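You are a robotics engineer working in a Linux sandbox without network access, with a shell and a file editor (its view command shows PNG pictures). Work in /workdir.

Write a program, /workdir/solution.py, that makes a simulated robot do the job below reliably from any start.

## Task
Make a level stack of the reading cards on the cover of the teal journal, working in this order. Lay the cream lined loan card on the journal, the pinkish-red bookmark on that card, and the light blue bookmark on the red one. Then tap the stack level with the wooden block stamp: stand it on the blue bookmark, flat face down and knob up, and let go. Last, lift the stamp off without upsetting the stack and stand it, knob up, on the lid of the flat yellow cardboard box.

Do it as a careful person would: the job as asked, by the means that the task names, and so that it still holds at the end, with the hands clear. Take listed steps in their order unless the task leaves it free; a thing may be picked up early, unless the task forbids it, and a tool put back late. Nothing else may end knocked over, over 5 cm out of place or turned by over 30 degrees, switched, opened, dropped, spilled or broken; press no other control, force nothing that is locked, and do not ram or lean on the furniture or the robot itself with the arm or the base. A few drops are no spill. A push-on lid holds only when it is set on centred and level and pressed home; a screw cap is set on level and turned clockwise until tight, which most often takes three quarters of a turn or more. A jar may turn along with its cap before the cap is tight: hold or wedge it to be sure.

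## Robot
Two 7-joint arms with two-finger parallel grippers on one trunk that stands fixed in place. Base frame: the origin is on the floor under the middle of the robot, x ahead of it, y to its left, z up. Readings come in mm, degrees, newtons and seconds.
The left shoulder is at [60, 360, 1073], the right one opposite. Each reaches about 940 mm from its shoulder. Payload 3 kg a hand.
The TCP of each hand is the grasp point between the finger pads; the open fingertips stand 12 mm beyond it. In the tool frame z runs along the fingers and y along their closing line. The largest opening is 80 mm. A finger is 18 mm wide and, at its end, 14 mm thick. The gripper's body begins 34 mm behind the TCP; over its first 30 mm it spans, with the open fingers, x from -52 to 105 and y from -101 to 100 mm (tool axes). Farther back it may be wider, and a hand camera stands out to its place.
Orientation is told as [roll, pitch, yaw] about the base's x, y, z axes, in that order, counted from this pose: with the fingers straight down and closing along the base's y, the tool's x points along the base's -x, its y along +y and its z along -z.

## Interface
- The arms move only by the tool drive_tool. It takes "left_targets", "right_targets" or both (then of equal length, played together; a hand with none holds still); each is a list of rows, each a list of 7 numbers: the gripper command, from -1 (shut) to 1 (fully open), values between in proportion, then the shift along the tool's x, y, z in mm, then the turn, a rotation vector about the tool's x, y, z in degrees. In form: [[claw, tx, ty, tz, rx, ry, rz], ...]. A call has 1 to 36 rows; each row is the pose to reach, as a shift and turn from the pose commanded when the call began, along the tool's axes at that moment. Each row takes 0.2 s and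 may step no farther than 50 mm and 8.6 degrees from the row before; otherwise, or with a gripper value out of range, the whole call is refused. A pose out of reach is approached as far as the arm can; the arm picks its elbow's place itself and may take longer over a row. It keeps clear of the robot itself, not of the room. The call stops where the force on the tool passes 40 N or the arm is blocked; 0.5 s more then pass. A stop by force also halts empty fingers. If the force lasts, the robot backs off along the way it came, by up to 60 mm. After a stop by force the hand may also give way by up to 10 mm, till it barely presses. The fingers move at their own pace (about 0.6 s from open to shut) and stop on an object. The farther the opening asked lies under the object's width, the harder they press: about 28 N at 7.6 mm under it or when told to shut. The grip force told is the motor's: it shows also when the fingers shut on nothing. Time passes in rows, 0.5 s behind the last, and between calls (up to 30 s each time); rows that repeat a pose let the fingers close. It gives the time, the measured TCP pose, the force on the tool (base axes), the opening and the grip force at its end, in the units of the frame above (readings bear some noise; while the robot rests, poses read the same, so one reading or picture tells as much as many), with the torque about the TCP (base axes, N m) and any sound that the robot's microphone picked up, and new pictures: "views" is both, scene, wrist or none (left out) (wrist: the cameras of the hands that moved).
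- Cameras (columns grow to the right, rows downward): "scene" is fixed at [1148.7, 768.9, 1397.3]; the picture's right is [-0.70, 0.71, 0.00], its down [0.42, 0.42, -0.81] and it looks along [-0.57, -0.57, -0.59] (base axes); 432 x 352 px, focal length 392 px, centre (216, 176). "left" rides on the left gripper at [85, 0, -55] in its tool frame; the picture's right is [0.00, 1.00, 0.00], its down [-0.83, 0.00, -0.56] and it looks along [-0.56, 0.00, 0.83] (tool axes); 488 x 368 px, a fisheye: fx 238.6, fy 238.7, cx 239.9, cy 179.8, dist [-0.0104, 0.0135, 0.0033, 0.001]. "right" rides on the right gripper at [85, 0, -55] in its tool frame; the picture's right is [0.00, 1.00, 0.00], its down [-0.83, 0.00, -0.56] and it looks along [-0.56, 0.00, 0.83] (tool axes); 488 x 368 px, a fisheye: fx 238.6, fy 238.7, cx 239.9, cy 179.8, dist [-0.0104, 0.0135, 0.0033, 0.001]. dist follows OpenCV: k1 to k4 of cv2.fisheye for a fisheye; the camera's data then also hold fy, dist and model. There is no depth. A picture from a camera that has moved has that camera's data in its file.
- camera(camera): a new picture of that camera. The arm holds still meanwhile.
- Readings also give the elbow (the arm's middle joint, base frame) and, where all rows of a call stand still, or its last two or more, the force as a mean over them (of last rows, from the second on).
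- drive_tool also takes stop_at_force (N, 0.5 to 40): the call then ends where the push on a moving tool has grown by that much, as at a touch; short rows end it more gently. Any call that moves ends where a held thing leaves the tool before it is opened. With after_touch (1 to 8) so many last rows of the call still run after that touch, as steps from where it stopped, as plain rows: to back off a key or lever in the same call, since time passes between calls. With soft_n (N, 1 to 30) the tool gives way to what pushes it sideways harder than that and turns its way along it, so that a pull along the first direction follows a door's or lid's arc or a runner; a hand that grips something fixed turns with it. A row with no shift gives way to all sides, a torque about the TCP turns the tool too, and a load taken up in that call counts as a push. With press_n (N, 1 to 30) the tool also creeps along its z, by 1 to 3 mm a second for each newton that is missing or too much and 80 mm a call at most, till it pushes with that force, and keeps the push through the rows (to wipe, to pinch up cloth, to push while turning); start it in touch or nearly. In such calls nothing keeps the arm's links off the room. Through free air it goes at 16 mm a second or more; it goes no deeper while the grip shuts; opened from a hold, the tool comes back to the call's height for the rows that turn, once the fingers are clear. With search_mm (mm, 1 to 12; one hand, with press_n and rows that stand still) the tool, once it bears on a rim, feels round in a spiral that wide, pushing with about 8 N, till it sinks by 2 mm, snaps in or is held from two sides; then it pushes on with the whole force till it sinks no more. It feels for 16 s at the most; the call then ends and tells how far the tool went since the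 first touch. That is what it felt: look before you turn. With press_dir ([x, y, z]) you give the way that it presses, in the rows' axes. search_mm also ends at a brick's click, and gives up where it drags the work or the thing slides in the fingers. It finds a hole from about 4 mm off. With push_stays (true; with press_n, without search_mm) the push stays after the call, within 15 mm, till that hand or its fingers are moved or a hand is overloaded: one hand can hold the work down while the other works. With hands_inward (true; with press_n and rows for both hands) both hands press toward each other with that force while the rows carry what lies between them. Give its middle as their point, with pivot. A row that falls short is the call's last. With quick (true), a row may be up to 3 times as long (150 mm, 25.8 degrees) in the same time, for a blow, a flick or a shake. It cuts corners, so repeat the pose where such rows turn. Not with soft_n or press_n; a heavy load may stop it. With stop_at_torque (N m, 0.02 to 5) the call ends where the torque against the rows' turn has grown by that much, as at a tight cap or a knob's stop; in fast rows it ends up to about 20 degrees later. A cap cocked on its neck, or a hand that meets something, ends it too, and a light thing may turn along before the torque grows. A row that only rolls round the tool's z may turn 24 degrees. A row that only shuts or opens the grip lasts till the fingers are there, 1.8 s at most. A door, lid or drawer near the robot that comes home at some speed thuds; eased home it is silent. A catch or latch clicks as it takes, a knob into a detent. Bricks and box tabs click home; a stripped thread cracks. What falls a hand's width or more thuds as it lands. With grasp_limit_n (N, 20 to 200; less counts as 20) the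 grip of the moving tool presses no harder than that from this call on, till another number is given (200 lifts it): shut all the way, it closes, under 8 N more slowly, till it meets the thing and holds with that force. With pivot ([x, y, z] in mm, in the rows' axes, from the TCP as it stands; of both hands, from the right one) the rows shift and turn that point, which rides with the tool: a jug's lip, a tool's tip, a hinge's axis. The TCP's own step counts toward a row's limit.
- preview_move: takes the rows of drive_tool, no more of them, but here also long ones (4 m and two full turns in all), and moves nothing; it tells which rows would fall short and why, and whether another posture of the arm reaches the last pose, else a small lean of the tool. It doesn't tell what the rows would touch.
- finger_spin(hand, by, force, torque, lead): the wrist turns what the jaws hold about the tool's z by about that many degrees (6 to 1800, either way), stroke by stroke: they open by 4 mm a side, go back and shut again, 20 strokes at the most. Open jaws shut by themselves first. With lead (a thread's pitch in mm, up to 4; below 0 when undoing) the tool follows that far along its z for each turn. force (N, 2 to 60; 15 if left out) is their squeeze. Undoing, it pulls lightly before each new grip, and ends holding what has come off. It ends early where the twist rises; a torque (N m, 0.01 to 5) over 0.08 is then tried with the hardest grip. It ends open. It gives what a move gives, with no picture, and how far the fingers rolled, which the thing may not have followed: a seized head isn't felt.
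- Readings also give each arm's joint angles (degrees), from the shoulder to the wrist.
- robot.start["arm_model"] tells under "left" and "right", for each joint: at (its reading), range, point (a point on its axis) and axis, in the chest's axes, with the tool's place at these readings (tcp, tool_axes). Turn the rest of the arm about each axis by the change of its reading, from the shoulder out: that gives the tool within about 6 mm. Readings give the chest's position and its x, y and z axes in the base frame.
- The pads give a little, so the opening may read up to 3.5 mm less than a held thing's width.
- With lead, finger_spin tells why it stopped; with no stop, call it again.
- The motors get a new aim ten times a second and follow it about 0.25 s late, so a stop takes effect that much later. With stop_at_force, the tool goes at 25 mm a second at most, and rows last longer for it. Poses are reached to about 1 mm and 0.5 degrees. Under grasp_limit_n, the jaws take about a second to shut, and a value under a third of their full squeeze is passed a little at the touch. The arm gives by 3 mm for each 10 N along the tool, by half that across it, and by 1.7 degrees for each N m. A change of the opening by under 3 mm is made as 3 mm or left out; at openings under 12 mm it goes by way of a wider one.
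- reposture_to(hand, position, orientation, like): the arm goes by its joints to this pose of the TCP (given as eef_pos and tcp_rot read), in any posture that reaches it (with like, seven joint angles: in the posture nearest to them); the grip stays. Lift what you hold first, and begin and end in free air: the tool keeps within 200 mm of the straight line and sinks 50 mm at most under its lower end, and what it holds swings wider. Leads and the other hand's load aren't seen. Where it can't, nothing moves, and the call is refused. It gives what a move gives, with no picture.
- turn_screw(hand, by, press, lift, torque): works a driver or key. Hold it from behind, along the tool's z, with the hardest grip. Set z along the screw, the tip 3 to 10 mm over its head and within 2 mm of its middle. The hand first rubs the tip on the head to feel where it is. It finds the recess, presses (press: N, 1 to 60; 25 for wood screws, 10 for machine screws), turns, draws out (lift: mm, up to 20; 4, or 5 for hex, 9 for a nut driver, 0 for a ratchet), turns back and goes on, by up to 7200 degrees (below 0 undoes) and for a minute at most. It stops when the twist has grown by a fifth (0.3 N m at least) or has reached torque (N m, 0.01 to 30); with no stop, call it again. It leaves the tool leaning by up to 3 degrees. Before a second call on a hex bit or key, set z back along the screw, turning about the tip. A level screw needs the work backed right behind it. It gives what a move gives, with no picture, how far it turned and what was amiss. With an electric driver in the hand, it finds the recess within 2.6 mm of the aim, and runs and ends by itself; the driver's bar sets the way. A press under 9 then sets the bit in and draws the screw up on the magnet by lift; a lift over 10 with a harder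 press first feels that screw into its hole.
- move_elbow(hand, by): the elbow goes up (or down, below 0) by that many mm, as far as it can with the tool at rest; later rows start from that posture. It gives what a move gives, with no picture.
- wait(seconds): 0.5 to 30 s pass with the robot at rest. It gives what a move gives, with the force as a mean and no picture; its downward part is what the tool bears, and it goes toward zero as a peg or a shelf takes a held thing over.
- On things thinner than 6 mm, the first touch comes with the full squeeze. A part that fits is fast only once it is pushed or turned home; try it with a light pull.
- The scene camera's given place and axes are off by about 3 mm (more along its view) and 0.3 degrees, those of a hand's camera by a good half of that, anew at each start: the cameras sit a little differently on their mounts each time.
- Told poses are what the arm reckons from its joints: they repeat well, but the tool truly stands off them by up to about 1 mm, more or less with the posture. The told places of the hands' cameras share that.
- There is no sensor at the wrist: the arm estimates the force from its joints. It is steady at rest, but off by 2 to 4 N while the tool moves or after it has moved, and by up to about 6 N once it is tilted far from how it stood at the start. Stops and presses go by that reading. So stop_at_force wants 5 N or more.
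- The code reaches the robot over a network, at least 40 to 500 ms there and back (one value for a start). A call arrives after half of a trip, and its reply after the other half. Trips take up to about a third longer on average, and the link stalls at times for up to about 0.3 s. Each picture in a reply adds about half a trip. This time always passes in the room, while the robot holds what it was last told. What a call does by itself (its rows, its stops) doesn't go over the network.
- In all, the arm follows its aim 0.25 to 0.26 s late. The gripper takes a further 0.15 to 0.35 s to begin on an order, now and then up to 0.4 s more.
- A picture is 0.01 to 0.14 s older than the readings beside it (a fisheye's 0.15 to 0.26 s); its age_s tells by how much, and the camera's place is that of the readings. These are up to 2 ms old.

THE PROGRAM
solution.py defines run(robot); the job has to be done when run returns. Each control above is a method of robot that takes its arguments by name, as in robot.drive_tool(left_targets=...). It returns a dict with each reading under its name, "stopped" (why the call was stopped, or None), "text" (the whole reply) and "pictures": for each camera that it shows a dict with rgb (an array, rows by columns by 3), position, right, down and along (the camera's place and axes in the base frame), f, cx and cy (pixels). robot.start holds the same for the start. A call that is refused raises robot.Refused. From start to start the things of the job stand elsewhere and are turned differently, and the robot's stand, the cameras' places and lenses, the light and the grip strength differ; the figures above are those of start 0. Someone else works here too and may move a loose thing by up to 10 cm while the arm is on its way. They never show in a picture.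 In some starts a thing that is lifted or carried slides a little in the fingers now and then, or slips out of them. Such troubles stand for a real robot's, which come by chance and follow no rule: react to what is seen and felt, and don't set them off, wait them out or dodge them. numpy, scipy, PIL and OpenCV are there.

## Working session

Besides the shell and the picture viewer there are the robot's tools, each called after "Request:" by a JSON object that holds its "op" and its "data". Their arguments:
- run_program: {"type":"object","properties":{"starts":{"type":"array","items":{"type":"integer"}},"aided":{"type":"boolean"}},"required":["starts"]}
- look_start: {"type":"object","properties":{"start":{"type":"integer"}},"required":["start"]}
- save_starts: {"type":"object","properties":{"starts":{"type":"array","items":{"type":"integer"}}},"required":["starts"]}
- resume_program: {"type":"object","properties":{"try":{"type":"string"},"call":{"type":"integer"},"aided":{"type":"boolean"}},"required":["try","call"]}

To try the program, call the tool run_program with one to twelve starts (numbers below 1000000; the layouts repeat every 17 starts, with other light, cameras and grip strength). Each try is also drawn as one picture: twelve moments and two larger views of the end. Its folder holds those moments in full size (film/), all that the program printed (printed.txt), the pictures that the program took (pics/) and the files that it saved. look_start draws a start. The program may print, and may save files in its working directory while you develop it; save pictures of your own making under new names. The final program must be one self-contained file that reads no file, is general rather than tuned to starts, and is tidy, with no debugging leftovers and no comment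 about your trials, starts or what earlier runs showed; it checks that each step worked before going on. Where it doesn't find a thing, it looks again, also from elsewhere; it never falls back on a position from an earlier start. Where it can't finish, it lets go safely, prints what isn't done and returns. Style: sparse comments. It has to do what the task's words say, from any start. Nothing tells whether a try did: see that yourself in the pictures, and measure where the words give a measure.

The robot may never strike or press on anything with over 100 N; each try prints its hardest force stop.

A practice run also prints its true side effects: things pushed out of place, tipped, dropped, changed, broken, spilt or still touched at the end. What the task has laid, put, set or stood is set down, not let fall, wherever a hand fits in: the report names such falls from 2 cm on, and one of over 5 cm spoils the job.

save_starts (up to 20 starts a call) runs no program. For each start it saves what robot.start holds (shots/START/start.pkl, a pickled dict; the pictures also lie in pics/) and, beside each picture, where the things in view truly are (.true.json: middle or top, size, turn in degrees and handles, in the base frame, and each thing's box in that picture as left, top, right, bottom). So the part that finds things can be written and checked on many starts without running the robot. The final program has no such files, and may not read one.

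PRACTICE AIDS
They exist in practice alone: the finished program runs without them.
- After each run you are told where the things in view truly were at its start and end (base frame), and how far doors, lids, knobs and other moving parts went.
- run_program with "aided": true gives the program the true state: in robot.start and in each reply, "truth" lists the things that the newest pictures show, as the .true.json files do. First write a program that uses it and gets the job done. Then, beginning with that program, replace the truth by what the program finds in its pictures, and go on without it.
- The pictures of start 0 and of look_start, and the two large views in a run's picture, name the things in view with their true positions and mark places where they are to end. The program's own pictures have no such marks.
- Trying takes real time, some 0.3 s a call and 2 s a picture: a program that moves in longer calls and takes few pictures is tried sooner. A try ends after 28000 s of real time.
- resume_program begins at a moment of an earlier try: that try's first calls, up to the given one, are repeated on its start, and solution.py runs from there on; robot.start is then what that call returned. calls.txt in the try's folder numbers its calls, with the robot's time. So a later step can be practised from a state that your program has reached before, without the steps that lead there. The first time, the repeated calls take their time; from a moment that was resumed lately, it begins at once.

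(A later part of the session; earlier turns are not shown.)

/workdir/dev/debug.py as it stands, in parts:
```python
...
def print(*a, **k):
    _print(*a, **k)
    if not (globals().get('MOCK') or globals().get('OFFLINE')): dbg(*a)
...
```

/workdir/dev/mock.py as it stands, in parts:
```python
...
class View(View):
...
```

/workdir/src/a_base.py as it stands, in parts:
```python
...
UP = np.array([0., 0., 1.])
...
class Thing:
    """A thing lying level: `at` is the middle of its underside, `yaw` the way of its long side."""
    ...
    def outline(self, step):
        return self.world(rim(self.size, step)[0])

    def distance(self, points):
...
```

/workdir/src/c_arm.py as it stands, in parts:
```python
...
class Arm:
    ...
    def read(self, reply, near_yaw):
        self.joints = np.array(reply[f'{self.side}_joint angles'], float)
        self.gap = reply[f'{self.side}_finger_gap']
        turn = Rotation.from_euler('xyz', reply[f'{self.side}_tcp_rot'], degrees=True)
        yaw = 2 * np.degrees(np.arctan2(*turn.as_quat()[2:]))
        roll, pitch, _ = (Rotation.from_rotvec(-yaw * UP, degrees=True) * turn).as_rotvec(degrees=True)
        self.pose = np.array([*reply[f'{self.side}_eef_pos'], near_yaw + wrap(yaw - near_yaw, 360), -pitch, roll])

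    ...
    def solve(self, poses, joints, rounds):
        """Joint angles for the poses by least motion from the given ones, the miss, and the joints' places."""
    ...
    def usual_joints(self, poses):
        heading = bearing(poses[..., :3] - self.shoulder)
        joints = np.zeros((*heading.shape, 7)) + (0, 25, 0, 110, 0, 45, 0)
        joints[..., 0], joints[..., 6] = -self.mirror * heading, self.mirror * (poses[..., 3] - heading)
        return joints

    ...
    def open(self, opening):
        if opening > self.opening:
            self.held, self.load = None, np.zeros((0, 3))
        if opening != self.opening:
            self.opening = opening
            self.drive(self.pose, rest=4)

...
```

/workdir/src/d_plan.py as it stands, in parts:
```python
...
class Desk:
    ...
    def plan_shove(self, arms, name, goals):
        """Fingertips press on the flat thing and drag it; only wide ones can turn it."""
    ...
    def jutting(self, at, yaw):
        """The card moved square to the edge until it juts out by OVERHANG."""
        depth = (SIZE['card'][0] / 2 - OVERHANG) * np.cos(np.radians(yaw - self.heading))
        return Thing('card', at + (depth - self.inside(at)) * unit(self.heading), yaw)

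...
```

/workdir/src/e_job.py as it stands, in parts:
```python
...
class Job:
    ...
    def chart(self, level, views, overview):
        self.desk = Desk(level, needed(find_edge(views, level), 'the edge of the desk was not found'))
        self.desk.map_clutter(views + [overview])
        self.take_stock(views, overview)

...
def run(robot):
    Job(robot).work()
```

Request:
{"op": "run_program", "data": {"starts": [43,49,39,41,44,45,46,47,48,50,51,52]}}

```text
start 43: the program ran to its end; ended at 373 s after 179 calls; force stops 1, the hardest at 40 N; side effects: none; picture: runs/013_start43/film.png
truly, at the start (base frame, mm): loan card middle [711.0, 399.0, 760.0], turned 50.0 degrees; hand-bound journal middle [691.0, -30.0, 769.0], turned 154.0 degrees; wooden bookmark middle [579.0, -28.0, 761.0], turned 84.0 degrees; wooden bookmark middle [622.0, -214.0, 761.0], turned -148.0 degrees; rubber stamp middle [738.0, 307.0, 796.0], turned 178.0 degrees; book plate box middle [626.0, -469.0, 771.0], turned 14.0 degrees; press-on nail set middle [838.0, 220.0, 771.0], turned -92.0 degrees; press-on nail set middle [883.0, 219.0, 771.0], turned -88.0 degrees; badge press lever middle [937.0, -33.0, 1064.0], turned to -0.0 degrees (shut 0.0, open 70.0); tag embosser lever middle [894.0, -282.0, 979.0], turned to -0.0 degrees (shut 0.0, open 70.0)
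truly, at the end (base frame, mm): loan card middle [693.0, -26.0, 778.0], turned -115.0 degrees; hand-bound journal middle [691.0, -30.0, 769.0], turned 154.0 degrees; wooden bookmark middle [692.0, -27.0, 780.0], turned 64.0 degrees; wooden bookmark middle [693.0, -29.0, 783.0], turned -116.0 degrees; rubber stamp middle [624.0, -471.0, 818.0], turned -110.0 degrees; book plate box middle [626.0, -470.0, 771.0], turned 14.0 degrees
truly, parts that move: badge press lever turns from 0 (shut) to 70 (open) degrees: -0 at the start, -0 to -0 on the way, -0 at the end; tag embosser lever turns from 0 (shut) to 70 (open) degrees: -0 at the start, -0 to -0 on the way, -0 at the end; badge press ram slides from -1 (shut) to 34 (open) mm: -0 at the start, -0 to -0 on the way, -0 at the end; badge press die slide slides from 0 (shut) to 65 (open) mm: 0 at the start, 0 to 0 on the way, 0 at the end; nail lamp 60 second button slides from 0 (shut) to 3 (open) mm: -0 at the start, -0 to -0 on the way, -0 at the end; nail lamp 30 second button slides from 0 (shut) to 3 (open) mm: -0 at the start, -0 to -0 on the way, -0 at the end; nail lamp tray slides from 0 (shut) to 120 (open) mm: 0 at the start, 0 to 0 on the way, 0 at the end; tag embosser ram slides from -1 (shut) to 30 (open) mm: -0 at the start, -0 to -0 on the way, -0 at the end

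start 49: the program ran to its end; ended at 317 s after 151 calls; force stops 0; side effects: none; picture: runs/013_start49/film.png
truly, at the start (base frame, mm): loan card middle [657.0, 466.0, 760.0], turned 75.0 degrees; hand-bound journal middle [648.0, 194.0, 769.0], turned 90.0 degrees; wooden bookmark middle [583.0, 50.0, 761.0], turned -64.0 degrees; wooden bookmark middle [649.0, -228.0, 761.0], turned 150.0 degrees; rubber stamp middle [746.0, 369.0, 796.0], turned 83.0 degrees; book plate box middle [842.0, -377.0, 771.0], turned -58.0 degrees; press-on nail set middle [795.0, 356.0, 771.0], turned -84.0 degrees; press-on nail set middle [840.0, 361.0, 771.0], turned -80.0 degrees
truly, at the end (base frame, mm): loan card middle [638.0, 191.0, 778.0], turned 0.0 degrees; hand-bound journal middle [648.0, 194.0, 769.0], turned 90.0 degrees; wooden bookmark middle [639.0, 190.0, 780.0], turned 0.0 degrees; wooden bookmark middle [638.0, 190.0, 783.0], turned 0.0 degrees; rubber stamp middle [843.0, -379.0, 818.0], turned 1.0 degrees; book plate box middle [843.0, -377.0, 771.0], turned -58.0 degrees
truly, parts that move: badge press lever turns from 0 (shut) to 70 (open) degrees: -0 at the start, -0 to -0 on the way, -0 at the end; badge press ram slides from -1 (shut) to 34 (open) mm: -0 at the start, -0 to -0 on the way, -0 at the end; badge press die slide slides from 0 (shut) to 65 (open) mm: 0 at the start, 0 to 0 on the way, 0 at the end; tag embosser lever turns from 0 (shut) to 70 (open) degrees: -0 at the start, -0 to -0 on the way, -0 at the end; nail lamp 60 second button slides from 0 (shut) to 3 (open) mm: -0 at the start, -0 to -0 on the way, -0 at the end; nail lamp 30 second button slides from 0 (shut) to 3 (open) mm: -0 at the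 start, -0 to -0 on the way, -0 at the end; nail lamp tray slides from 0 (shut) to 120 (open) mm: 0 at the start, 0 to 0 on the way, 0 at the end; photo printer ribbon lid turns from 0 (shut) to 100 (open) degrees: -0 at the start, -0 to -0 on the way, -0 at the end

start 39: the program ran to its end; ended at 337 s after 163 calls; force stops 0; side effects: none; picture: runs/013_start39/film.png
truly, at the start (base frame, mm): loan card middle [582.0, 425.0, 760.0], turned -46.0 degrees; hand-bound journal middle [577.0, 189.0, 769.0], turned -175.0 degrees; wooden bookmark middle [608.0, -41.0, 761.0], turned 169.0 degrees; wooden bookmark middle [577.0, -162.0, 761.0], turned 172.0 degrees; rubber stamp middle [813.0, 109.0, 796.0], turned -79.0 degrees; book plate box middle [731.0, -477.0, 771.0], turned 128.0 degrees; press-on nail set middle [792.0, 303.0, 771.0], turned -90.0 degrees; press-on nail set middle [837.0, 303.0, 771.0], turned -86.0 degrees; badge press lever middle [901.0, 53.0, 1064.0], turned to -0.0 degrees (shut 0.0, open 70.0); press-on nail set middle [882.0, 303.0, 771.0], turned -82.0 degrees; badge press ram middle [922.0, 53.0, 853.0], slid to -0.0 (shut -1.0, open 34.0); nail lamp 60 second button middle [961.0, 428.0, 852.0], slid to -0.0 (shut 0.0, open 3.0); badge press die slide middle [916.0, 53.0, 787.0], slid to 0.0 (shut 0.0, open 65.0); tag embosser lever middle [868.0, -197.0, 979.0], turned to -0.0 degrees (shut 0.0, open 70.0); badge middle [803.0, -67.0, 763.0], turned -90.0 degrees
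truly, at the end (base frame, mm): loan card middle [578.0, 193.0, 778.0], turned -85.0 degrees; hand-bound journal middle [577.0, 189.0, 769.0], turned -175.0 degrees; wooden bookmark middle [579.0, 192.0, 780.0], turned 95.0 degrees; wooden bookmark middle [579.0, 196.0, 783.0], turned 95.0 degrees; rubber stamp middle [727.0, -476.0, 818.0], turned -111.0 degrees; book plate box middle [731.0, -477.0, 771.0], turned 128.0 degrees
truly, parts that move: badge press lever turns from 0 (shut) to 70 (open) degrees: -0 at the start, -0 to -0 on the way, -0 at the end; badge press ram slides from -1 (shut) to 34 (open) mm: -0 at the start, -0 to -0 on the way, -0 at the end; nail lamp 60 second button slides from 0 (shut) to 3 (open) mm: -0 at the start, -0 to -0 on the way, -0 at the end; badge press die slide slides from 0 (shut) to 65 (open) mm: 0 at the start, 0 to 0 on the way, 0 at the end; tag embosser lever turns from 0 (shut) to 70 (open) degrees: -0 at the start, -0 to -0 on the way, -0 at the end; nail lamp 30 second button slides from 0 (shut) to 3 (open) mm: -0 at the start, -0 to -0 on the way, -0 at the end; nail lamp tray slides from 0 (shut) to 120 (open) mm: 0 at the start, 0 to 0 on the way, 0 at the end; photo printer ribbon lid turns from 0 (shut) to 100 (open) degrees: -0 at the start, -0 to -0 on the way, -0 at the end

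start 41: the program ran to its end; ended at 303 s after 157 calls; force stops 0; side effects: none; picture: runs/013_start41/film.png
truly, at the start (base frame, mm): loan card middle [602.0, 357.0, 760.0], turned -145.0 degrees; hand-bound journal middle [632.0, 194.0, 769.0], turned -8.0 degrees; wooden bookmark middle [698.0, 17.0, 761.0], turned 90.0 degrees; wooden bookmark middle [719.0, -131.0, 761.0], turned -55.0 degrees; rubber stamp middle [803.0, 90.0, 796.0], turned 45.0 degrees; book plate box middle [714.0, -349.0, 771.0], turned 46.0 degrees; press-on nail set middle [826.0, 319.0, 771.0], turned -89.0 degrees; press-on nail set middle [871.0, 319.0, 771.0], turned -85.0 degrees; press-on nail set middle [916.0, 319.0, 771.0], turned -81.0 degrees; badge press lever middle [937.0, 70.0, 1064.0], turned to -0.0 degrees (shut 0.0, open 70.0); badge press ram middle [958.0, 70.0, 853.0], slid to -0.0 (shut -1.0, open 34.0); tag embosser lever middle [905.0, -181.0, 979.0], turned to -0.0 degrees (shut 0.0, open 70.0); nail lamp 60 second button middle [995.0, 445.0, 852.0], slid to -0.0 (shut 0.0, open 3.0)
truly, at the end (base frame, mm): loan card middle [634.0, 199.0, 778.0], turned 82.0 degrees; hand-bound journal middle [632.0, 194.0, 769.0], turned -8.0 degrees; wooden bookmark middle [633.0, 198.0, 780.0], turned 81.0 degrees; wooden bookmark middle [635.0, 202.0, 783.0], turned 82.0 degrees; rubber stamp middle [713.0, -351.0, 818.0], turned 105.0 degrees; book plate box middle [714.0, -350.0, 771.0], turned 46.0 degrees
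truly, parts that move: badge press lever turns from 0 (shut) to 70 (open) degrees: -0 at the start, -0 to -0 on the way, -0 at the end; badge press ram slides from -1 (shut) to 34 (open) mm: -0 at the start, -0 to -0 on the way, -0 at the end; tag embosser lever turns from 0 (shut) to 70 (open) degrees: -0 at the start, -0 to -0 on the way, -0 at the end; nail lamp 60 second button slides from 0 (shut) to 3 (open) mm: -0 at the start, -0 to -0 on the way, -0 at the end; badge press die slide slides from 0 (shut) to 65 (open) mm: 0 at the start, 0 to 0 on the way, 0 at the end; nail lamp 30 second button slides from 0 (shut) to 3 (open) mm: -0 at the start, -0 to -0 on the way, -0 at the end; nail lamp tray slides from 0 (shut) to 120 (open) mm: 0 at the start, 0 to 0 on the way, 0 at the end; tag embosser ram slides from -1 (shut) to 30 (open) mm: -0 at the start, -0 to -0 on the way, -0 at the end

start 44: the program ran to its end; ended at 324 s after 167 calls; force stops 0; side effects: none; picture: runs/013_start44/film.png
truly, at the start (base frame, mm): loan card middle [722.0, 382.0, 760.0], turned 88.0 degrees; hand-bound journal middle [615.0, 172.0, 769.0], turned 149.0 degrees; wooden bookmark middle [725.0, -33.0, 761.0], turned 148.0 degrees; wooden bookmark middle [725.0, -160.0, 761.0], turned -154.0 degrees; rubber stamp middle [824.0, 102.0, 796.0], turned 13.0 degrees; book plate box middle [665.0, -329.0, 771.0], turned -37.0 degrees; press-on nail set middle [811.0, 320.0, 771.0], turned -85.0 degrees; press-on nail set middle [856.0, 324.0, 771.0], turned -81.0 degrees; press-on nail set middle [901.0, 328.0, 771.0], turned -77.0 degrees; badge press lever middle [943.0, 81.0, 1064.0], turned to -0.0 degrees (shut 0.0, open 70.0); tag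 embosser lever middle [933.0, -171.0, 979.0], turned to -0.0 degrees (shut 0.0, open 70.0); badge press ram middle [964.0, 83.0, 853.0], slid to -0.0 (shut -1.0, open 34.0); leather tag middle [898.0, -270.0, 762.0], turned -85.0 degrees
truly, at the end (base frame, mm): loan card middle [618.0, 173.0, 778.0], turned 59.0 degrees; hand-bound journal middle [615.0, 172.0, 769.0], turned 149.0 degrees; wooden bookmark middle [615.0, 174.0, 780.0], turned 59.0 degrees; wooden bookmark middle [615.0, 173.0, 783.0], turned -121.0 degrees; rubber stamp middle [664.0, -331.0, 818.0], turned 60.0 degrees; book plate box middle [665.0, -329.0, 771.0], turned -37.0 degrees
truly, parts that move: badge press lever turns from 0 (shut) to 70 (open) degrees: -0 at the start, -0 to -0 on the way, -0 at the end; tag embosser lever turns from 0 (shut) to 70 (open) degrees: -0 at the start, -0 to -0 on the way, -0 at the end; badge press ram slides from -1 (shut) to 34 (open) mm: -0 at the start, -0 to -0 on the way, -0 at the end; badge press die slide slides from 0 (shut) to 65 (open) mm: 0 at the start, 0 to 0 on the way, 0 at the end; nail lamp 60 second button slides from 0 (shut) to 3 (open) mm: -0 at the start, -0 to -0 on the way, -0 at the end; nail lamp 30 second button slides from 0 (shut) to 3 (open) mm: -0 at the start, -0 to -0 on the way, -0 at the end; nail lamp tray slides from 0 (shut) to 120 (open) mm: 0 at the start, 0 to 0 on the way, 0 at the end; photo printer ribbon lid turns from 0 (shut) to 100 (open) degrees: -0 at the start, -0 to -0 on the way, -0 at the end

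start 45: the program ran to its end; ended at 672 s after 350 calls; force stops 0; side effects: none; picture: runs/013_start45/film.png
truly, at the start (base frame, mm): loan card middle [566.0, 507.0, 760.0], turned 104.0 degrees; hand-bound journal middle [645.0, 249.0, 769.0], turned 106.0 degrees; wooden bookmark middle [598.0, 36.0, 761.0], turned -29.0 degrees; wooden bookmark middle [578.0, -75.0, 761.0], turned 35.0 degrees; rubber stamp middle [761.0, 135.0, 796.0], turned -124.0 degrees; book plate box middle [708.0, -252.0, 771.0], turned 53.0 degrees; tag embosser lever middle [878.0, -138.0, 979.0], turned to -0.0 degrees (shut 0.0, open 70.0); tag embosser ram middle [893.0, -137.0, 824.0], slid to -0.0 (shut -1.0, open 30.0); badge middle [806.0, -12.0, 763.0], turned -87.0 degrees; leather tag middle [839.0, -235.0, 762.0], turned -87.0 degrees; badge middle [874.0, -8.0, 763.0], turned -78.0 degrees; badge press lever middle [898.0, 113.0, 1064.0], turned to -0.0 degrees (shut 0.0, open 70.0); press-on nail set middle [776.0, 357.0, 771.0], turned -87.0 degrees; leather tag middle [933.0, -230.0, 762.0], turned -82.0 degrees; badge middle [942.0, -4.0, 763.0], turned -69.0 degrees; badge press ram middle [920.0, 114.0, 853.0], slid to -0.0 (shut -1.0, open 34.0)
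truly, at the end (base frame, mm): loan card middle [643.0, 248.0, 778.0], turned 14.0 degrees; hand-bound journal middle [645.0, 249.0, 769.0], turned 106.0 degrees; wooden bookmark middle [642.0, 176.0, 774.0], turned -2.0 degrees; wooden bookmark middle [578.0, -75.0, 761.0], turned 35.0 degrees; rubber stamp middle [761.0, 135.0, 796.0], turned -124.0 degrees; book plate box middle [708.0, -252.0, 771.0], turned 53.0 degrees
truly, parts that move: tag embosser lever turns from 0 (shut) to 70 (open) degrees: -0 at the start, -0 to -0 on the way, -0 at the end; tag embosser ram slides from -1 (shut) to 30 (open) mm: -0 at the start, -0 to -0 on the way, -0 at the end; badge press lever turns from 0 (shut) to 70 (open) degrees: -0 at the start, -0 to -0 on the way, -0 at the end; badge press ram slides from -1 (shut) to 34 (open) mm: -0 at the start, -0 to -0 on the way, -0 at the end; badge press die slide slides from 0 (shut) to 65 (open) mm: 0 at the start, 0 to 0 on the way, 0 at the end; nail lamp 60 second button slides from 0 (shut) to 3 (open) mm: -0 at the start, -0 to -0 on the way, -0 at the end; nail lamp 30 second button slides from 0 (shut) to 3 (open) mm: -0 at the start, -0 to -0 on the way, -0 at the end; book press hand wheel turns from 0 (shut) to 1080 (open) degrees: 0 at the start, 0 to 0 on the way, 0 at the end
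Setback: the fingers missed the red
Setback: the red slipped from the fingers
Setback: there is no way to handle the red
Setback: there is no way to handle the red
Setback: there is no way to handle the red
Setback: there is no way to handle the red
Setback: there is no way to handle the red
Setback: there is no way to handle the red
Setback: there is no way to handle the red
Setback: there is no way to handle the red
Setback: there is no way to handle the red
Setback: there is no way to handle the red
Not done: lay the red bookmark on the card
Not done: lay the blue bookmark on the red one
Not done: tap the stack with the stamp
Not done: stand the stamp on the box

start 46: the program ran to its end; ended at 455 s after 213 calls; force stops 1, the hardest at 40 N; side effects: none; picture: runs/013_start46/film.png
truly, at the start (base frame, mm): loan card middle [707.0, 427.0, 760.0], turned -70.0 degrees; hand-bound journal middle [695.0, 105.0, 769.0], turned -107.0 degrees; wooden bookmark middle [622.0, -101.0, 761.0], turned 81.0 degrees; wooden bookmark middle [751.0, -145.0, 761.0], turned 86.0 degrees; rubber stamp middle [838.0, 325.0, 796.0], turned -61.0 degrees; book plate box middle [589.0, -341.0, 771.0], turned -129.0 degrees; tag embosser lever middle [881.0, -284.0, 979.0], turned to -0.0 degrees (shut 0.0, open 70.0); badge middle [825.0, -150.0, 763.0], turned -94.0 degrees; tag embosser ram middle [897.0, -285.0, 824.0], slid to -0.0 (shut -1.0, open 30.0); badge press lever middle [931.0, -37.0, 1064.0], turned to -0.0 degrees (shut 0.0, open 70.0); leather tag middle [831.0, -376.0, 762.0], turned -94.0 degrees; press-on nail set middle [839.0, 220.0, 771.0], turned -94.0 degrees; badge middle [893.0, -154.0, 763.0], turned -85.0 degrees
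truly, at the end (base frame, mm): loan card middle [692.0, 105.0, 778.0], turned -16.0 degrees; hand-bound journal middle [695.0, 105.0, 769.0], turned -107.0 degrees; wooden bookmark middle [692.0, 105.0, 780.0], turned 165.0 degrees; wooden bookmark middle [691.0, 105.0, 783.0], turned -16.0 degrees; rubber stamp middle [588.0, -340.0, 818.0], turned -104.0 degrees; book plate box middle [589.0, -340.0, 771.0], turned -129.0 degrees
truly, parts that move: tag embosser lever turns from 0 (shut) to 70 (open) degrees: -0 at the start, -0 to -0 on the way, -0 at the end; tag embosser ram slides from -1 (shut) to 30 (open) mm: -0 at the start, -0 to -0 on the way, -0 at the end; badge press lever turns from 0 (shut) to 70 (open) degrees: -0 at the start, -0 to -0 on the way, -0 at the end; badge press ram slides from -1 (shut) to 34 (open) mm: -0 at the start, -0 to -0 on the way, -0 at the end; badge press die slide slides from 0 (shut) to 65 (open) mm: 0 at the start, 0 to 0 on the way, 0 at the end; nail lamp 60 second button slides from 0 (shut) to 3 (open) mm: -0 at the start, -0 to -0 on the way, -0 at the end; nail lamp 30 second button slides from 0 (shut) to 3 (open) mm: -0 at the start, -0 to -0 on the way, -0 at the end; book press hand wheel turns from 0 (shut) to 1080 (open) degrees: 0 at the start, 0 to 0 on the way, 0 at the end
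Setback: the left arm met something
Setback: the blue slipped from the fingers

start 47: the program ran to its end; ended at 1112 s after 677 calls; force stops 3, the hardest at 52 N; side effects: none; picture: runs/013_start47/film.png
truly, at the start (base frame, mm): loan card middle [530.0, 473.0, 760.0], turned 144.0 degrees; hand-bound journal middle [615.0, 194.0, 769.0], turned -172.0 degrees; wooden bookmark middle [594.0, -6.0, 761.0], turned 93.0 degrees; wooden bookmark middle [750.0, -124.0, 761.0], turned -172.0 degrees; rubber stamp middle [678.0, 68.0, 796.0], turned -174.0 degrees; book plate box middle [612.0, -250.0, 771.0], turned 172.0 degrees; press-on nail set middle [760.0, 355.0, 771.0], turned -83.0 degrees; badge press lever middle [896.0, 119.0, 1064.0], turned to -0.0 degrees (shut 0.0, open 70.0); press-on nail set middle [805.0, 361.0, 771.0], turned -79.0 degrees; tag embosser lever middle [891.0, -133.0, 979.0], turned to -0.0 degrees (shut 0.0, open 70.0); press-on nail set middle [849.0, 366.0, 771.0], turned -75.0 degrees; badge press ram middle [918.0, 122.0, 853.0], slid to -0.0 (shut -1.0, open 34.0); badge middle [812.0, -11.0, 763.0], turned -83.0 degrees; badge press die slide middle [911.0, 121.0, 787.0], slid to 0.0 (shut 0.0, open 65.0)
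truly, at the end (base frame, mm): loan card middle [527.0, 612.0, 760.0], turned -173.0 degrees; hand-bound journal middle [615.0, 194.0, 769.0], turned -172.0 degrees; wooden bookmark middle [594.0, -6.0, 761.0], turned 93.0 degrees; wooden bookmark middle [750.0, -124.0, 761.0], turned -172.0 degrees; rubber stamp middle [678.0, 68.0, 796.0], turned -174.0 degrees; book plate box middle [612.0, -250.0, 771.0], turned 172.0 degrees
truly, parts that move: badge press lever turns from 0 (shut) to 70 (open) degrees: -0 at the start, -0 to -0 on the way, -0 at the end; tag embosser lever turns from 0 (shut) to 70 (open) degrees: -0 at the start, -0 to -0 on the way, -0 at the end; badge press ram slides from -1 (shut) to 34 (open) mm: -0 at the start, -0 to -0 on the way, -0 at the end; badge press die slide slides from 0 (shut) to 65 (open) mm: 0 at the start, 0 to 0 on the way, 0 at the end; nail lamp 60 second button slides from 0 (shut) to 3 (open) mm: -0 at the start, -0 to -0 on the way, -0 at the end; nail lamp 30 second button slides from 0 (shut) to 3 (open) mm: -0 at the start, -0 to -0 on the way, -0 at the end; nail lamp tray slides from 0 (shut) to 120 (open) mm: 0 at the start, 0 to 0 on the way, 0 at the end; photo printer ribbon lid turns from 0 (shut) to 100 (open) degrees: -0 at the start, -0 to -0 on the way, -0 at the end
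Not done: lay the loan card on the journal
Not done: lay the red bookmark on the card
Not done: lay the blue bookmark on the red one
Not done: tap the stack with the stamp
Not done: stand the stamp on the box

start 48: the program ran to its end; ended at 332 s after 158 calls; force stops 0; side effects: none; picture: runs/013_start48/film.png
truly, at the start (base frame, mm): loan card middle [762.0, 467.0, 760.0], turned 103.0 degrees; hand-bound journal middle [652.0, 279.0, 769.0], turned 136.0 degrees; wooden bookmark middle [789.0, 65.0, 761.0], turned 107.0 degrees; wooden bookmark middle [627.0, -81.0, 761.0], turned -94.0 degrees; rubber stamp middle [836.0, 192.0, 796.0], turned 113.0 degrees; book plate box middle [717.0, -75.0, 771.0], turned -179.0 degrees; tag embosser lever middle [901.0, -210.0, 979.0], turned to -0.0 degrees (shut 0.0, open 70.0); badge middle [832.0, -82.0, 763.0], turned -88.0 degrees; tag embosser ram middle [917.0, -209.0, 824.0], slid to -0.0 (shut -1.0, open 30.0); leather tag middle [860.0, -306.0, 762.0], turned -88.0 degrees; badge middle [900.0, -80.0, 763.0], turned -79.0 degrees; badge press lever middle [926.0, 41.0, 1064.0], turned to -0.0 degrees (shut 0.0, open 70.0); leather tag middle [955.0, -303.0, 762.0], turned -83.0 degrees; badge press ram middle [948.0, 42.0, 853.0], slid to -0.0 (shut -1.0, open 34.0); badge middle [968.0, -77.0, 763.0], turned -70.0 degrees; badge press die slide middle [941.0, 42.0, 787.0], slid to 0.0 (shut 0.0, open 65.0)
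truly, at the end (base frame, mm): loan card middle [652.0, 280.0, 778.0], turned 39.0 degrees; hand-bound journal middle [652.0, 279.0, 769.0], turned 136.0 degrees; wooden bookmark middle [652.0, 280.0, 780.0], turned 39.0 degrees; wooden bookmark middle [651.0, 281.0, 783.0], turned -140.0 degrees; rubber stamp middle [715.0, -74.0, 818.0], turned 93.0 degrees; book plate box middle [717.0, -75.0, 771.0], turned -179.0 degrees
truly, parts that move: tag embosser lever turns from 0 (shut) to 70 (open) degrees: -0 at the start, -0 to -0 on the way, -0 at the end; tag embosser ram slides from -1 (shut) to 30 (open) mm: -0 at the start, -0 to -0 on the way, -0 at the end; badge press lever turns from 0 (shut) to 70 (open) degrees: -0 at the start, -0 to -0 on the way, -0 at the end; badge press ram slides from -1 (shut) to 34 (open) mm: -0 at the start, -0 to -0 on the way, -0 at the end; badge press die slide slides from 0 (shut) to 65 (open) mm: 0 at the start, 0 to 0 on the way, 0 at the end; nail lamp 60 second button slides from 0 (shut) to 3 (open) mm: -0 at the start, -0 to -0 on the way, -0 at the end; nail lamp 30 second button slides from 0 (shut) to 3 (open) mm: -0 at the start, -0 to -0 on the way, -0 at the end; book press hand wheel turns from 0 (shut) to 1080 (open) degrees: 0 at the start, 0 to 0 on the way, 0 at the end

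start 50: the program ran to its end; ended at 308 s after 161 calls; force stops 2, the hardest at 63 N; side effects: none; picture: runs/013_start50/film.png
truly, at the start (base frame, mm): loan card middle [708.0, 402.0, 760.0], turned -157.0 degrees; hand-bound journal middle [653.0, 242.0, 769.0], turned 127.0 degrees; wooden bookmark middle [630.0, -84.0, 761.0], turned 155.0 degrees; wooden bookmark middle [580.0, -180.0, 761.0], turned -173.0 degrees; rubber stamp middle [835.0, -91.0, 796.0], turned 75.0 degrees; book plate box middle [640.0, -300.0, 771.0], turned -108.0 degrees; tag embosser lever middle [869.0, -312.0, 979.0], turned to -0.0 degrees (shut 0.0, open 70.0); tag embosser ram middle [885.0, -313.0, 824.0], slid to -0.0 (shut -1.0, open 30.0); press-on nail set middle [847.0, 193.0, 771.0], turned -96.0 degrees; leather tag middle [815.0, -402.0, 762.0], turned -96.0 degrees; badge middle [819.0, -176.0, 763.0], turned -96.0 degrees; badge press lever middle [929.0, -67.0, 1064.0], turned to -0.0 degrees (shut 0.0, open 70.0); press-on nail set middle [892.0, 189.0, 771.0], turned -92.0 degrees; badge middle [886.0, -183.0, 763.0], turned -87.0 degrees
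truly, at the end (base frame, mm): loan card middle [654.0, 242.0, 778.0], turned 38.0 degrees; hand-bound journal middle [653.0, 242.0, 769.0], turned 127.0 degrees; wooden bookmark middle [654.0, 242.0, 780.0], turned 38.0 degrees; wooden bookmark middle [654.0, 242.0, 783.0], turned -142.0 degrees; rubber stamp middle [640.0, -299.0, 818.0], turned 101.0 degrees; book plate box middle [640.0, -300.0, 771.0], turned -108.0 degrees
truly, parts that move: tag embosser lever turns from 0 (shut) to 70 (open) degrees: -0 at the start, -0 to -0 on the way, -0 at the end; tag embosser ram slides from -1 (shut) to 30 (open) mm: -0 at the start, -0 to -0 on the way, -0 at the end; badge press lever turns from 0 (shut) to 70 (open) degrees: -0 at the start, -0 to -0 on the way, -0 at the end; badge press die slide slides from 0 (shut) to 65 (open) mm: 0 at the start, 0 to 0 on the way, 0 at the end; nail lamp 60 second button slides from 0 (shut) to 3 (open) mm: -0 at the start, -0 to -0 on the way, -0 at the end; badge press ram slides from -1 (shut) to 34 (open) mm: -0 at the start, -0 to -0 on the way, -0 at the end; nail lamp 30 second button slides from 0 (shut) to 3 (open) mm: -0 at the start, -0 to -0 on the way, -0 at the end; book press hand wheel turns from 0 (shut) to 1080 (open) degrees: 0 at the start, 0 to 0 on the way, 0 at the end

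start 51: the program ran to its end; ended at 380 s after 202 calls; force stops 1, the hardest at 54 N; side effects: none; picture: runs/013_start51/film.png
truly, at the start (base frame, mm): loan card middle [584.0, 507.0, 760.0], turned 117.0 degrees; hand-bound journal middle [674.0, 190.0, 769.0], turned -137.0 degrees; wooden bookmark middle [663.0, -33.0, 761.0], turned 132.0 degrees; wooden bookmark middle [623.0, -285.0, 761.0], turned -65.0 degrees; rubber stamp middle [871.0, 451.0, 796.0], turned 42.0 degrees; book plate box middle [787.0, -142.0, 771.0], turned 3.0 degrees; press-on nail set middle [817.0, 343.0, 771.0], turned -84.0 degrees; tag embosser lever middle [941.0, -147.0, 979.0], turned to -0.0 degrees (shut 0.0, open 70.0); press-on nail set middle [862.0, 348.0, 771.0], turned -80.0 degrees; badge press lever middle [950.0, 106.0, 1064.0], turned to -0.0 degrees (shut 0.0, open 70.0); press-on nail set middle [907.0, 352.0, 771.0], turned -76.0 degrees; badge middle [864.0, -24.0, 763.0], turned -84.0 degrees; tag embosser ram middle [957.0, -145.0, 824.0], slid to -0.0 (shut -1.0, open 30.0); leather tag middle [906.0, -246.0, 762.0], turned -84.0 degrees; badge press ram middle [972.0, 108.0, 853.0], slid to -0.0 (shut -1.0, open 34.0); badge middle [932.0, -17.0, 763.0], turned -75.0 degrees
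truly, at the end (base frame, mm): loan card middle [675.0, 194.0, 778.0], turned 133.0 degrees; hand-bound journal middle [674.0, 190.0, 769.0], turned -137.0 degrees; wooden bookmark middle [675.0, 193.0, 780.0], turned 133.0 degrees; wooden bookmark middle [672.0, 192.0, 783.0], turned -47.0 degrees; rubber stamp middle [786.0, -141.0, 818.0], turned -25.0 degrees; book plate box middle [788.0, -142.0, 771.0], turned 3.0 degrees
truly, parts that move: tag embosser lever turns from 0 (shut) to 70 (open) degrees: -0 at the start, -0 to -0 on the way, -0 at the end; badge press lever turns from 0 (shut) to 70 (open) degrees: -0 at the start, -0 to -0 on the way, -0 at the end; tag embosser ram slides from -1 (shut) to 30 (open) mm: -0 at the start, -0 to -0 on the way, -0 at the end; badge press ram slides from -1 (shut) to 34 (open) mm: -0 at the start, -0 to -0 on the way, -0 at the end; badge press die slide slides from 0 (shut) to 65 (open) mm: 0 at the start, 0 to 0 on the way, 0 at the end; nail lamp 60 second button slides from 0 (shut) to 3 (open) mm: -0 at the start, -0 to -0 on the way, -0 at the end; nail lamp 30 second button slides from 0 (shut) to 3 (open) mm: -0 at the start, -0 to -0 on the way, -0 at the end; book press hand wheel turns from 0 (shut) to 1080 (open) degrees: 0 at the start, 0 to 0 on the way, 0 at the end
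Setback: the blue slipped from the fingers

start 52: the program ran to its end; ended at 556 s after 260 calls; force stops 0; side effects: none; picture: runs/013_start52/film.png
truly, at the start (base frame, mm): loan card middle [729.0, 493.0, 760.0], turned 121.0 degrees; hand-bound journal middle [598.0, 62.0, 769.0], turned 24.0 degrees; wooden bookmark middle [596.0, -91.0, 761.0], turned 0.0 degrees; wooden bookmark middle [590.0, -193.0, 761.0], turned 128.0 degrees; rubber stamp middle [883.0, 120.0, 796.0], turned -136.0 degrees; book plate box middle [735.0, -437.0, 771.0], turned 123.0 degrees; tag embosser lever middle [863.0, -251.0, 979.0], turned to -0.0 degrees (shut 0.0, open 70.0); press-on nail set middle [822.0, 253.0, 771.0], turned -94.0 degrees; leather tag middle [812.0, -343.0, 762.0], turned -94.0 degrees; badge middle [807.0, -117.0, 763.0], turned -94.0 degrees; press-on nail set middle [867.0, 250.0, 771.0], turned -90.0 degrees; tag embosser ram middle [878.0, -252.0, 824.0], slid to -0.0 (shut -1.0, open 30.0); badge press lever middle [913.0, -4.0, 1064.0], turned to -0.0 degrees (shut 0.0, open 70.0)
truly, at the end (base frame, mm): loan card middle [596.0, 65.0, 778.0], turned 114.0 degrees; hand-bound journal middle [598.0, 62.0, 769.0], turned 24.0 degrees; wooden bookmark middle [596.0, 65.0, 780.0], turned -66.0 degrees; wooden bookmark middle [596.0, 67.0, 783.0], turned -66.0 degrees; rubber stamp middle [734.0, -438.0, 818.0], turned 59.0 degrees; book plate box middle [735.0, -437.0, 771.0], turned 123.0 degrees
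truly, parts that move: tag embosser lever turns from 0 (shut) to 70 (open) degrees: -0 at the start, -0 to -0 on the way, -0 at the end; tag embosser ram slides from -1 (shut) to 30 (open) mm: -0 at the start, -0 to -0 on the way, -0 at the end; badge press lever turns from 0 (shut) to 70 (open) degrees: -0 at the start, -0 to -0 on the way, -0 at the end; badge press ram slides from -1 (shut) to 34 (open) mm: -0 at the start, -0 to -0 on the way, -0 at the end; badge press die slide slides from 0 (shut) to 65 (open) mm: 0 at the start, 0 to 0 on the way, 0 at the end; nail lamp 60 second button slides from 0 (shut) to 3 (open) mm: -0 at the start, -0 to -0 on the way, -0 at the end; nail lamp 30 second button slides from 0 (shut) to 3 (open) mm: -0 at the start, -0 to -0 on the way, -0 at the end; book press hand wheel turns from 0 (shut) to 1080 (open) degrees: 0 at the start, 0 to 0 on the way, 0 at the end
Setback: the blue slipped from the fingers
Setback: the blue slipped from the fingers
Setback: the blue slipped from the fingers
```

```bash
cd /workdir; cp -r src /tmp/src_013; cat dev/show.sh; grep -E 'plan |edge grips|flat card|press_n.*stop_at' runs/013_start47/log.txt | cut -c1-230 | head -70
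```

```text
#!/bin/bash
# dev/show.sh RUN FROM TO [grep -v pattern]: compact log between call numbers
f=/workdir/runs/$1/log.txt; [ -f $f ] || f=/workdir/runs/$1/printed.txt
awk -v a=$2 -v b=$3 '{ if (match($0,/^\[[0-9]+/)) n=substr($0,2,RLENGTH-1)+0; if (n>=a && n<=b) print }' $f | grep -v "picture\|${4:-route}" | sed -E "s/np.float64//g; s/  +/ /g; s/\[ /[/g; s/'press_n': /P/; s/'stop_at_force': /S/; s/stopped in row ([0-9]+) \([a-z]+ hand\): the force on the tool changed.*/T\1/; s/ [0-9]+s\]/]/; s/\.0?([] ,])/\1/g" | cut -c1-170
[19 21s] flat card 0.89 0.92 [528.7 470.7 764. ] 143.5
[19 21s] flat card 0.45 0.19 [520.8 469.4 764. ] 97.6
[19 21s] flat card 0.45 0.25 [526.3 469.6 764. ] 10.6
[29 64s] flat card 0.88 0.88 [529.3 472.8 760.2] 142.8
[29 64s] flat card 0.45 0.19 [520.4 471.3 760.2] 99.6
[29 64s] flat card 0.44 0.25 [525.9 469.1 760.2] 13.6
[29 64s] edge grips [((10.3), (586.0), 7), ((11.1), (546.0), -7), ((11.1), (586.0), 7), ((11.3), (347.0), 21)] [  3. -27. -34. 163. 111.   4. -46.]
[29 64s] plan card left 1.2 [  0.   0.  13. 270.   0.   0.] 80 [528. 594. 760.] 7
[32 77s] flat card 1.1 1.0 [530.9 472.4 760.2] 143.8
[32 77s] flat card 0.98 1.0 [530.9 472.4 760.2] 143.8
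[32 77s] flat card 0.47 0.12 [533.4 475.2 760.2] 10.2
[32 77s] flat card 0.47 0.13 [537.2 471.  760.2] 96.4
[37 88s] l 15 {'press_n': 7, 'stop_at_force': 20} [529.2 537.8 773.4  84.   -0.    0. ] gap 79.8 F [ 0 -1  7] q [ -2  28 -16 134  22  20  48] 
[38 92s] l 14 {'press_n': 7, 'stop_at_force': 20} [529.1 593.6 773.3 109.5  -0.1   0. ] gap 79.8 F [ 0 -2  7] q [ -2  31 -21 130  28  23  63] 
[41 94s] flat card 0.56 0.15 [531.3 586.4 760.2] 151.4
[41 94s] flat card 0.94 0.84 [539.4 576.7 760.2] 2.9
[41 94s] flat card 0.49 0.12 [534.6 579.8 760.2] 41.8
[41 94s] flat card 0.46 0.22 [565.  577.7 760.2] 92.9
[41 94s] edge grips [((7.8), (568.0), 3), ((7.8), (607.0), 7), ((8.6), (568.0), 3), ((8.8), (607.0), 3)] [  5. -29. -35. 165. 103.   4. -41.]
[41 94s] plan card left 0.4 [  0.   0.  13. 270.   0.   0.] 80 [526. 615. 760.] 7
[43 99s] flat card 0.93 0.57 [540.4 575.9 760.2] 182.7
[43 99s] flat card 0.81 0.57 [540.5 575.9 760.2] 2.7
[43 99s] flat card 0.54 0.31 [660.9 498.4 760.2] 0.1
[43 99s] flat card 0.47 0.47 [565.  602.5 760.2] 92.2
[48 110s] l 13 {'press_n': 7, 'stop_at_force': 20} [526.4 615.7 773.6 100.   -0.1  -0. ] gap 79.8 F [ 1 -1  7] q [ -6  32 -20 128  26  24  52] 
[51 112s] flat card 1.04 0.94 [527.4 612.6 760.2] 189.5
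[51 112s] flat card 0.94 1.0 [526.8 612.5 760.2] 9.4
[51 112s] flat card 0.47 0.14 [526.5 613.3 760.2] 145.2
[51 112s] flat card 0.45 0.16 [525.  613.8 760.2] 58.1
[51 112s] edge grips [((5.7), (605.0), 9), ((6.5), (605.0), 9), ((7.1), (605.0), 7), ((8.8), (605.0), 7)] [  1. -25. -34. 161. 112.   5. -46.]
[51 112s] plan card left 1.4 [  0.   0.  13. 270.   0.   0.] 80 [526. 612. 760.] 7
[52 112s] flat card 1.06 1.0 [527.  612.3 760.2] 189.5
[52 112s] flat card 0.94 1.0 [527.  612.3 760.2] 9.5
[52 112s] flat card 0.48 0.16 [526.6 612.9 760.2] 143.5
[52 112s] flat card 0.46 0.13 [525.2 611.1 760.2] 57.4
[57 124s] l 5 {'press_n': 7, 'stop_at_force': 20} [526.3 613.  773.3  95.5   0.1   0. ] gap 79.8 F [1 2 6] q [ -6  31 -19 128  25  24  49] 
[60 126s] flat card 1.06 1.0 [525.3 612.6 760.2] 188.7
[60 126s] flat card 0.94 1.0 [525.2 612.5 760.2] 8.7
[60 126s] flat card 0.49 0.14 [525.8 612.2 760.2] 53.1
[60 126s] flat card 0.46 0.15 [527.9 613.8 760.2] 136.4
[60 126s] edge grips [((5.4), (605.0), 9), ((6.5), (605.0), 9), ((7.2), (605.0), 7), ((8.0), (605.0), 9)] [  2. -25. -35. 162. 109.   5. -45.]
[60 126s] plan card left 1.8 [  0.   0.  13. 270.   0.   0.] 80 [526. 613. 760.] 7
[61 126s] flat card 1.06 1.0 [525.4 612.4 760.2] 188.7
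[61 126s] flat card 0.94 1.0 [525.3 612.4 760.2] 8.7
[61 126s] flat card 0.49 0.15 [526.6 610.8 760.2] 51.6
[61 126s] flat card 0.46 0.15 [528.4 612.6 760.2] 136.3
[66 138s] l 5 {'press_n': 7, 'stop_at_force': 20} [526.2 612.8 773.4  96.    0.1  -0. ] gap 79.8 F [-1  0  9] q [ -6  31 -19 128  25  24  50] 
[69 141s] flat card 1.06 0.98 [525.8 612.7 760.2] 187.7
[69 141s] flat card 0.94 1.0 [525.8 612.7 760.2] 7.7
[69 141s] flat card 0.48 0.14 [526.7 612.8 760.2] 52.9
[69 141s] flat card 0.47 0.14 [528.3 613.7 760.2] 136.5
[69 141s] edge grips [((5.1), (605.0), 8), ((6.7), (605.0), 8), ((7.2), (605.0), 7), ((7.2), (605.0), 8)] [  2. -26. -36. 162. 106.   5. -43.]
[69 141s] plan card left 2.1 [  0.   0.  13. 270.   0.   0.] 80 [526. 613. 760.] 7
[70 141s] flat card 0.91 1.0 [525.7 612.9 760.2] 187.7
[70 141s] flat card 0.79 1.0 [526.5 613.  760.2] 7.7
[75 152s] l 5 {'press_n': 7, 'stop_at_force': 20} [526.2 612.9 773.5  96.8  -0.    0. ] gap 79.8 F [-3  0 10] q [ -6  32 -19 128  26  24  50] 
[78 155s] flat card 1.06 1.0 [527.  613.1 760.2] 187.4
[78 155s] flat card 0.94 1.0 [527.2 613.1 760.2] 7.3
[78 155s] flat card 0.48 0.14 [526.9 612.7 760.2] 52.2
[78 155s] flat card 0.46 0.12 [525.4 619.  760.2] 139.8
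[78 155s] edge grips [((5.1), (605.0), 7), ((6.9), (605.0), 7), ((6.9), (605.0), 7), ((7.2), (605.0), 7)] [  2. -26. -36. 162. 104.   5. -42.]
[78 155s] plan card left 2.1 [  0.   0.  13. 270.   0.   0.] 80 [526. 613. 760.] 7
[79 155s] flat card 0.92 1.0 [527.  613.1 760.2] 187.4
[79 155s] flat card 0.8 1.0 [527.  613.1 760.2] 7.4
[84 166s] l 5 {'press_n': 7, 'stop_at_force': 20} [526.7 612.8 773.4  96.6  -0.    0. ] gap 79.8 F [1 1 7] q [ -6  32 -19 128  26  24  50] 
[87 169s] flat card 1.1 1.0 [526.9 613.5 760.2] 187.3
[87 169s] flat card 0.98 1.0 [526.9 613.5 760.2] 7.3
[87 169s] flat card 0.48 0.1 [529.8 611.5 760.2] 48.1
[87 169s] flat card 0.48 0.12 [528.  618.4 760.2] 143.5
[87 169s] edge grips [((5.1), (605.0), 7), ((6.8), (605.0), 7), ((7.0), (605.0), 7), ((7.2), (605.0), 7)] [  2. -26. -36. 162. 104.   5. -41.]
```

View /workdir/runs/013_start47/film.png

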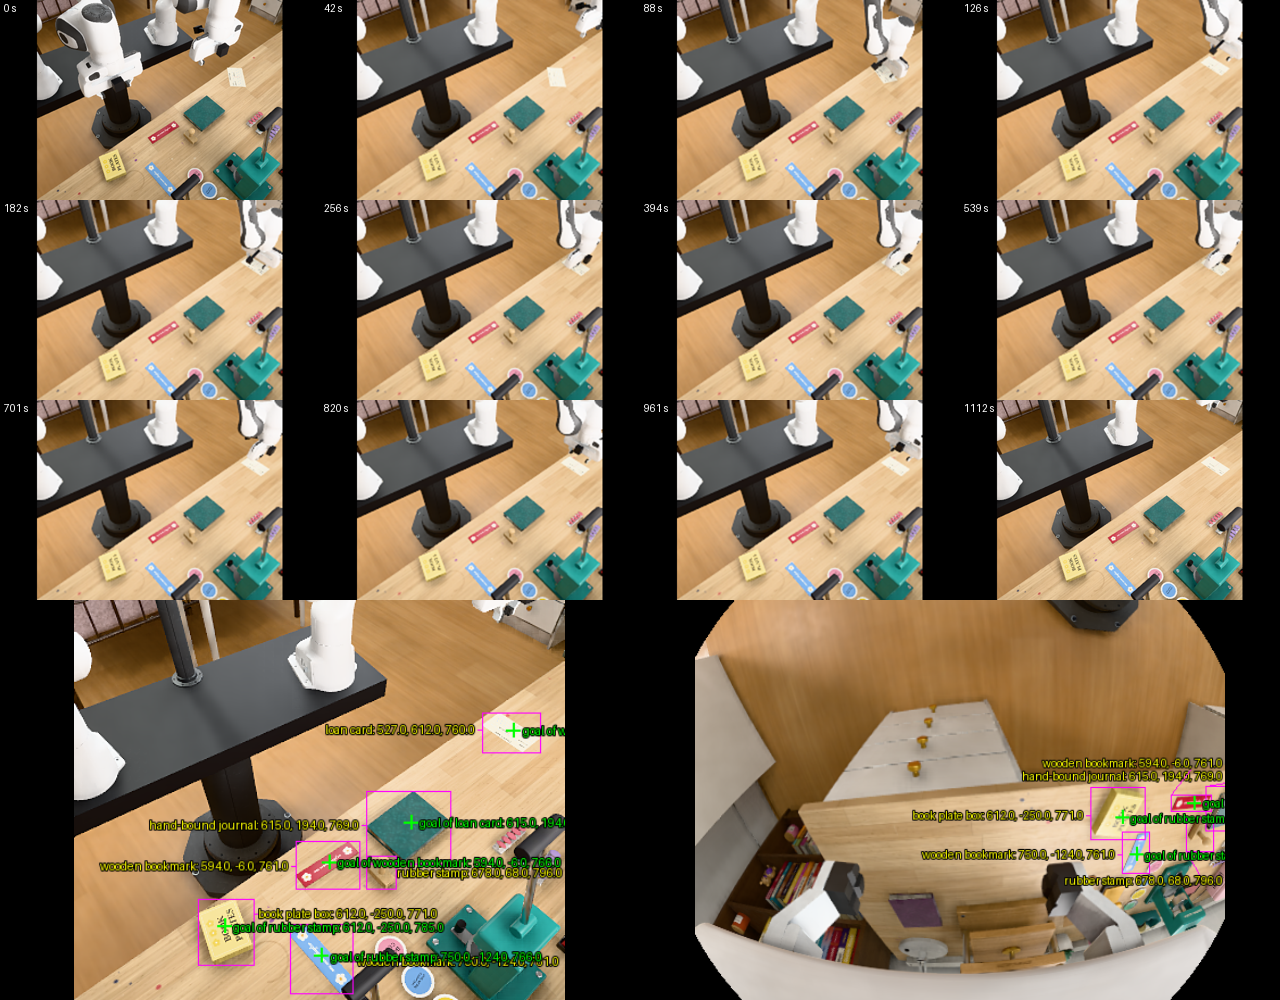

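```bash
cd /workdir && cat dev/lib.py; cat > dev/t18.py <<'E'
import sys; sys.path.insert(0,'/workdir/dev')
exec(open('/workdir/dev/lib.py').read())
def job_of(run, k=1):
    n=int(run.split('start')[1])%17
    class R: start=pickle.load(open(f'/workdir/shots/{n}/start.pkl','rb'))
    job=Job(R)
    pics=pickle.load(open(f'/workdir/runs/{run}/views{k}.pkl','rb'))
    def tool_of(p):
        y=p['right']; x=-0.8272*p['down']-0.5619*p['along']; z=np.cross(x,y); M=np.array([x,y,z]).T
        return p['position']-M@[85,0,-55],M,80
    views=[View(p,tool_of(p)) for p in pics[:-1]]
    job.chart(760.,views,View(pics[-1]))
    for a in job.arms:
        a.pose=a.home; a.joints=a.solve(a.home[None],a.usual_joints(a.home),30)[0][0]
    return job
if __name__=='__main__':
    job=job_of('013_start47'); d=job.desk
    print(d.edge,d.heading)
    h=d.clutter.height
    cv2.imwrite('/workdir/dev/o.png',cv2.resize(cv2.applyColorMap((np.minimum(h,170)*1.5).astype(np.uint8)[::-1,::-1],cv2.COLORMAP_JET),None,fx=4,fy=4,interpolation=0))
    d.things['card']=Thing('card',np.array([527,613,760.]),7.)
    g=d.jutting(d.things['card'].at,7.)
    print(g, d.plan_shove(job.arms,'card',[(g,0)]))
    print(d.clutter.distance(g.outline(10)+UP/2).min())
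E
OMP_NUM_THREADS=1 python3 dev/t18.py | tail -5
```

```text
import sys,glob,time; sys.path.insert(0,'/workdir/dev')
from data import *
OFFLINE=True
for f in sorted(glob.glob('/workdir/src/*.py'))+['/workdir/dev/debug.py']: exec(compile(open(f).read(),f,'exec'))
from PIL import Image
def survey_sets(pattern='*'):
    """(label, wrist views, scene view, truth)"""
    for n,rs,T in surveys():
        if glob.fnmatch.fnmatch(f'006_start{n}',pattern):
            pics=[r['pictures'][c] for r in rs for c in('left','right')]
            yield f'006_start{n}',[View(p,tool_of(p)) for p in pics],View(rs[0]['pictures']['scene']),T
    for f in sorted(glob.glob(f'/workdir/runs/{pattern}/views1.pkl')):
        pics=pickle.load(open(f,'rb')); n=int(f.split('start')[1].split('/')[0])
        yield f.split('/')[-2],[View(p,tool_of(p)) for p in pics[:-1]],View(pics[-1]),truth_of(n)
def crops(views,at,half=30,scale=3):
    out=[]
    for v in views:
        u=v.pixels(np.array(at,float)); im=cv2.getRectSubPix(np.asarray(v.picture['rgb']),(2*half,2*half),(float(np.clip(u[0],0,487)),float(np.clip(u[1],0,367))))
        if v.sample(np.array([at],float))[1][0]: out.append(cv2.resize(im,None,fx=scale,fy=scale,interpolation=cv2.INTER_CUBIC))
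    return out
def look(run,k,mask=True):
    L=pickle.load(open(glob.glob(f'/workdir/runs/{run}/look{int(k):03d}.pkl')[0],'rb'))
    return View(L['picture'],(L['pose'][:3],frames(L['pose']),L['gap']),tool_points(L['pose'],L['load']) if L['held'] and mask else None),L
def survey_of(run,k):
    pics=pickle.load(open(glob.glob(f'/workdir/runs/{run}/views{k}.pkl')[0],'rb'))
    return [View(p,tool_of(p)) for p in pics[:-1]],View(pics[-1])
[0 0s] flat card 0.45 0.19 [520.3 471.3 760. ] 99.7
[0 0s] flat card 0.44 0.23 [526.2 469.  760. ] 13.7
[512.8540578   -5.78879381 760.        ] 7.0
Thing(name='card', at=array([461.53971084, 604.96248714, 760.        ]), yaw=7.0) Plan(cost=np.float64(5.604132561860356), arm=<__main__.Arm object at 0x7f731b038590>, grip=array([25. ,  0. , 12.8,  0. ,  0. ,  0. ]), goal=Thing(name='card', at=array([461.53971084, 604.96248714, 760.        ]), yaw=7.0), opening=20)
19.053444
```

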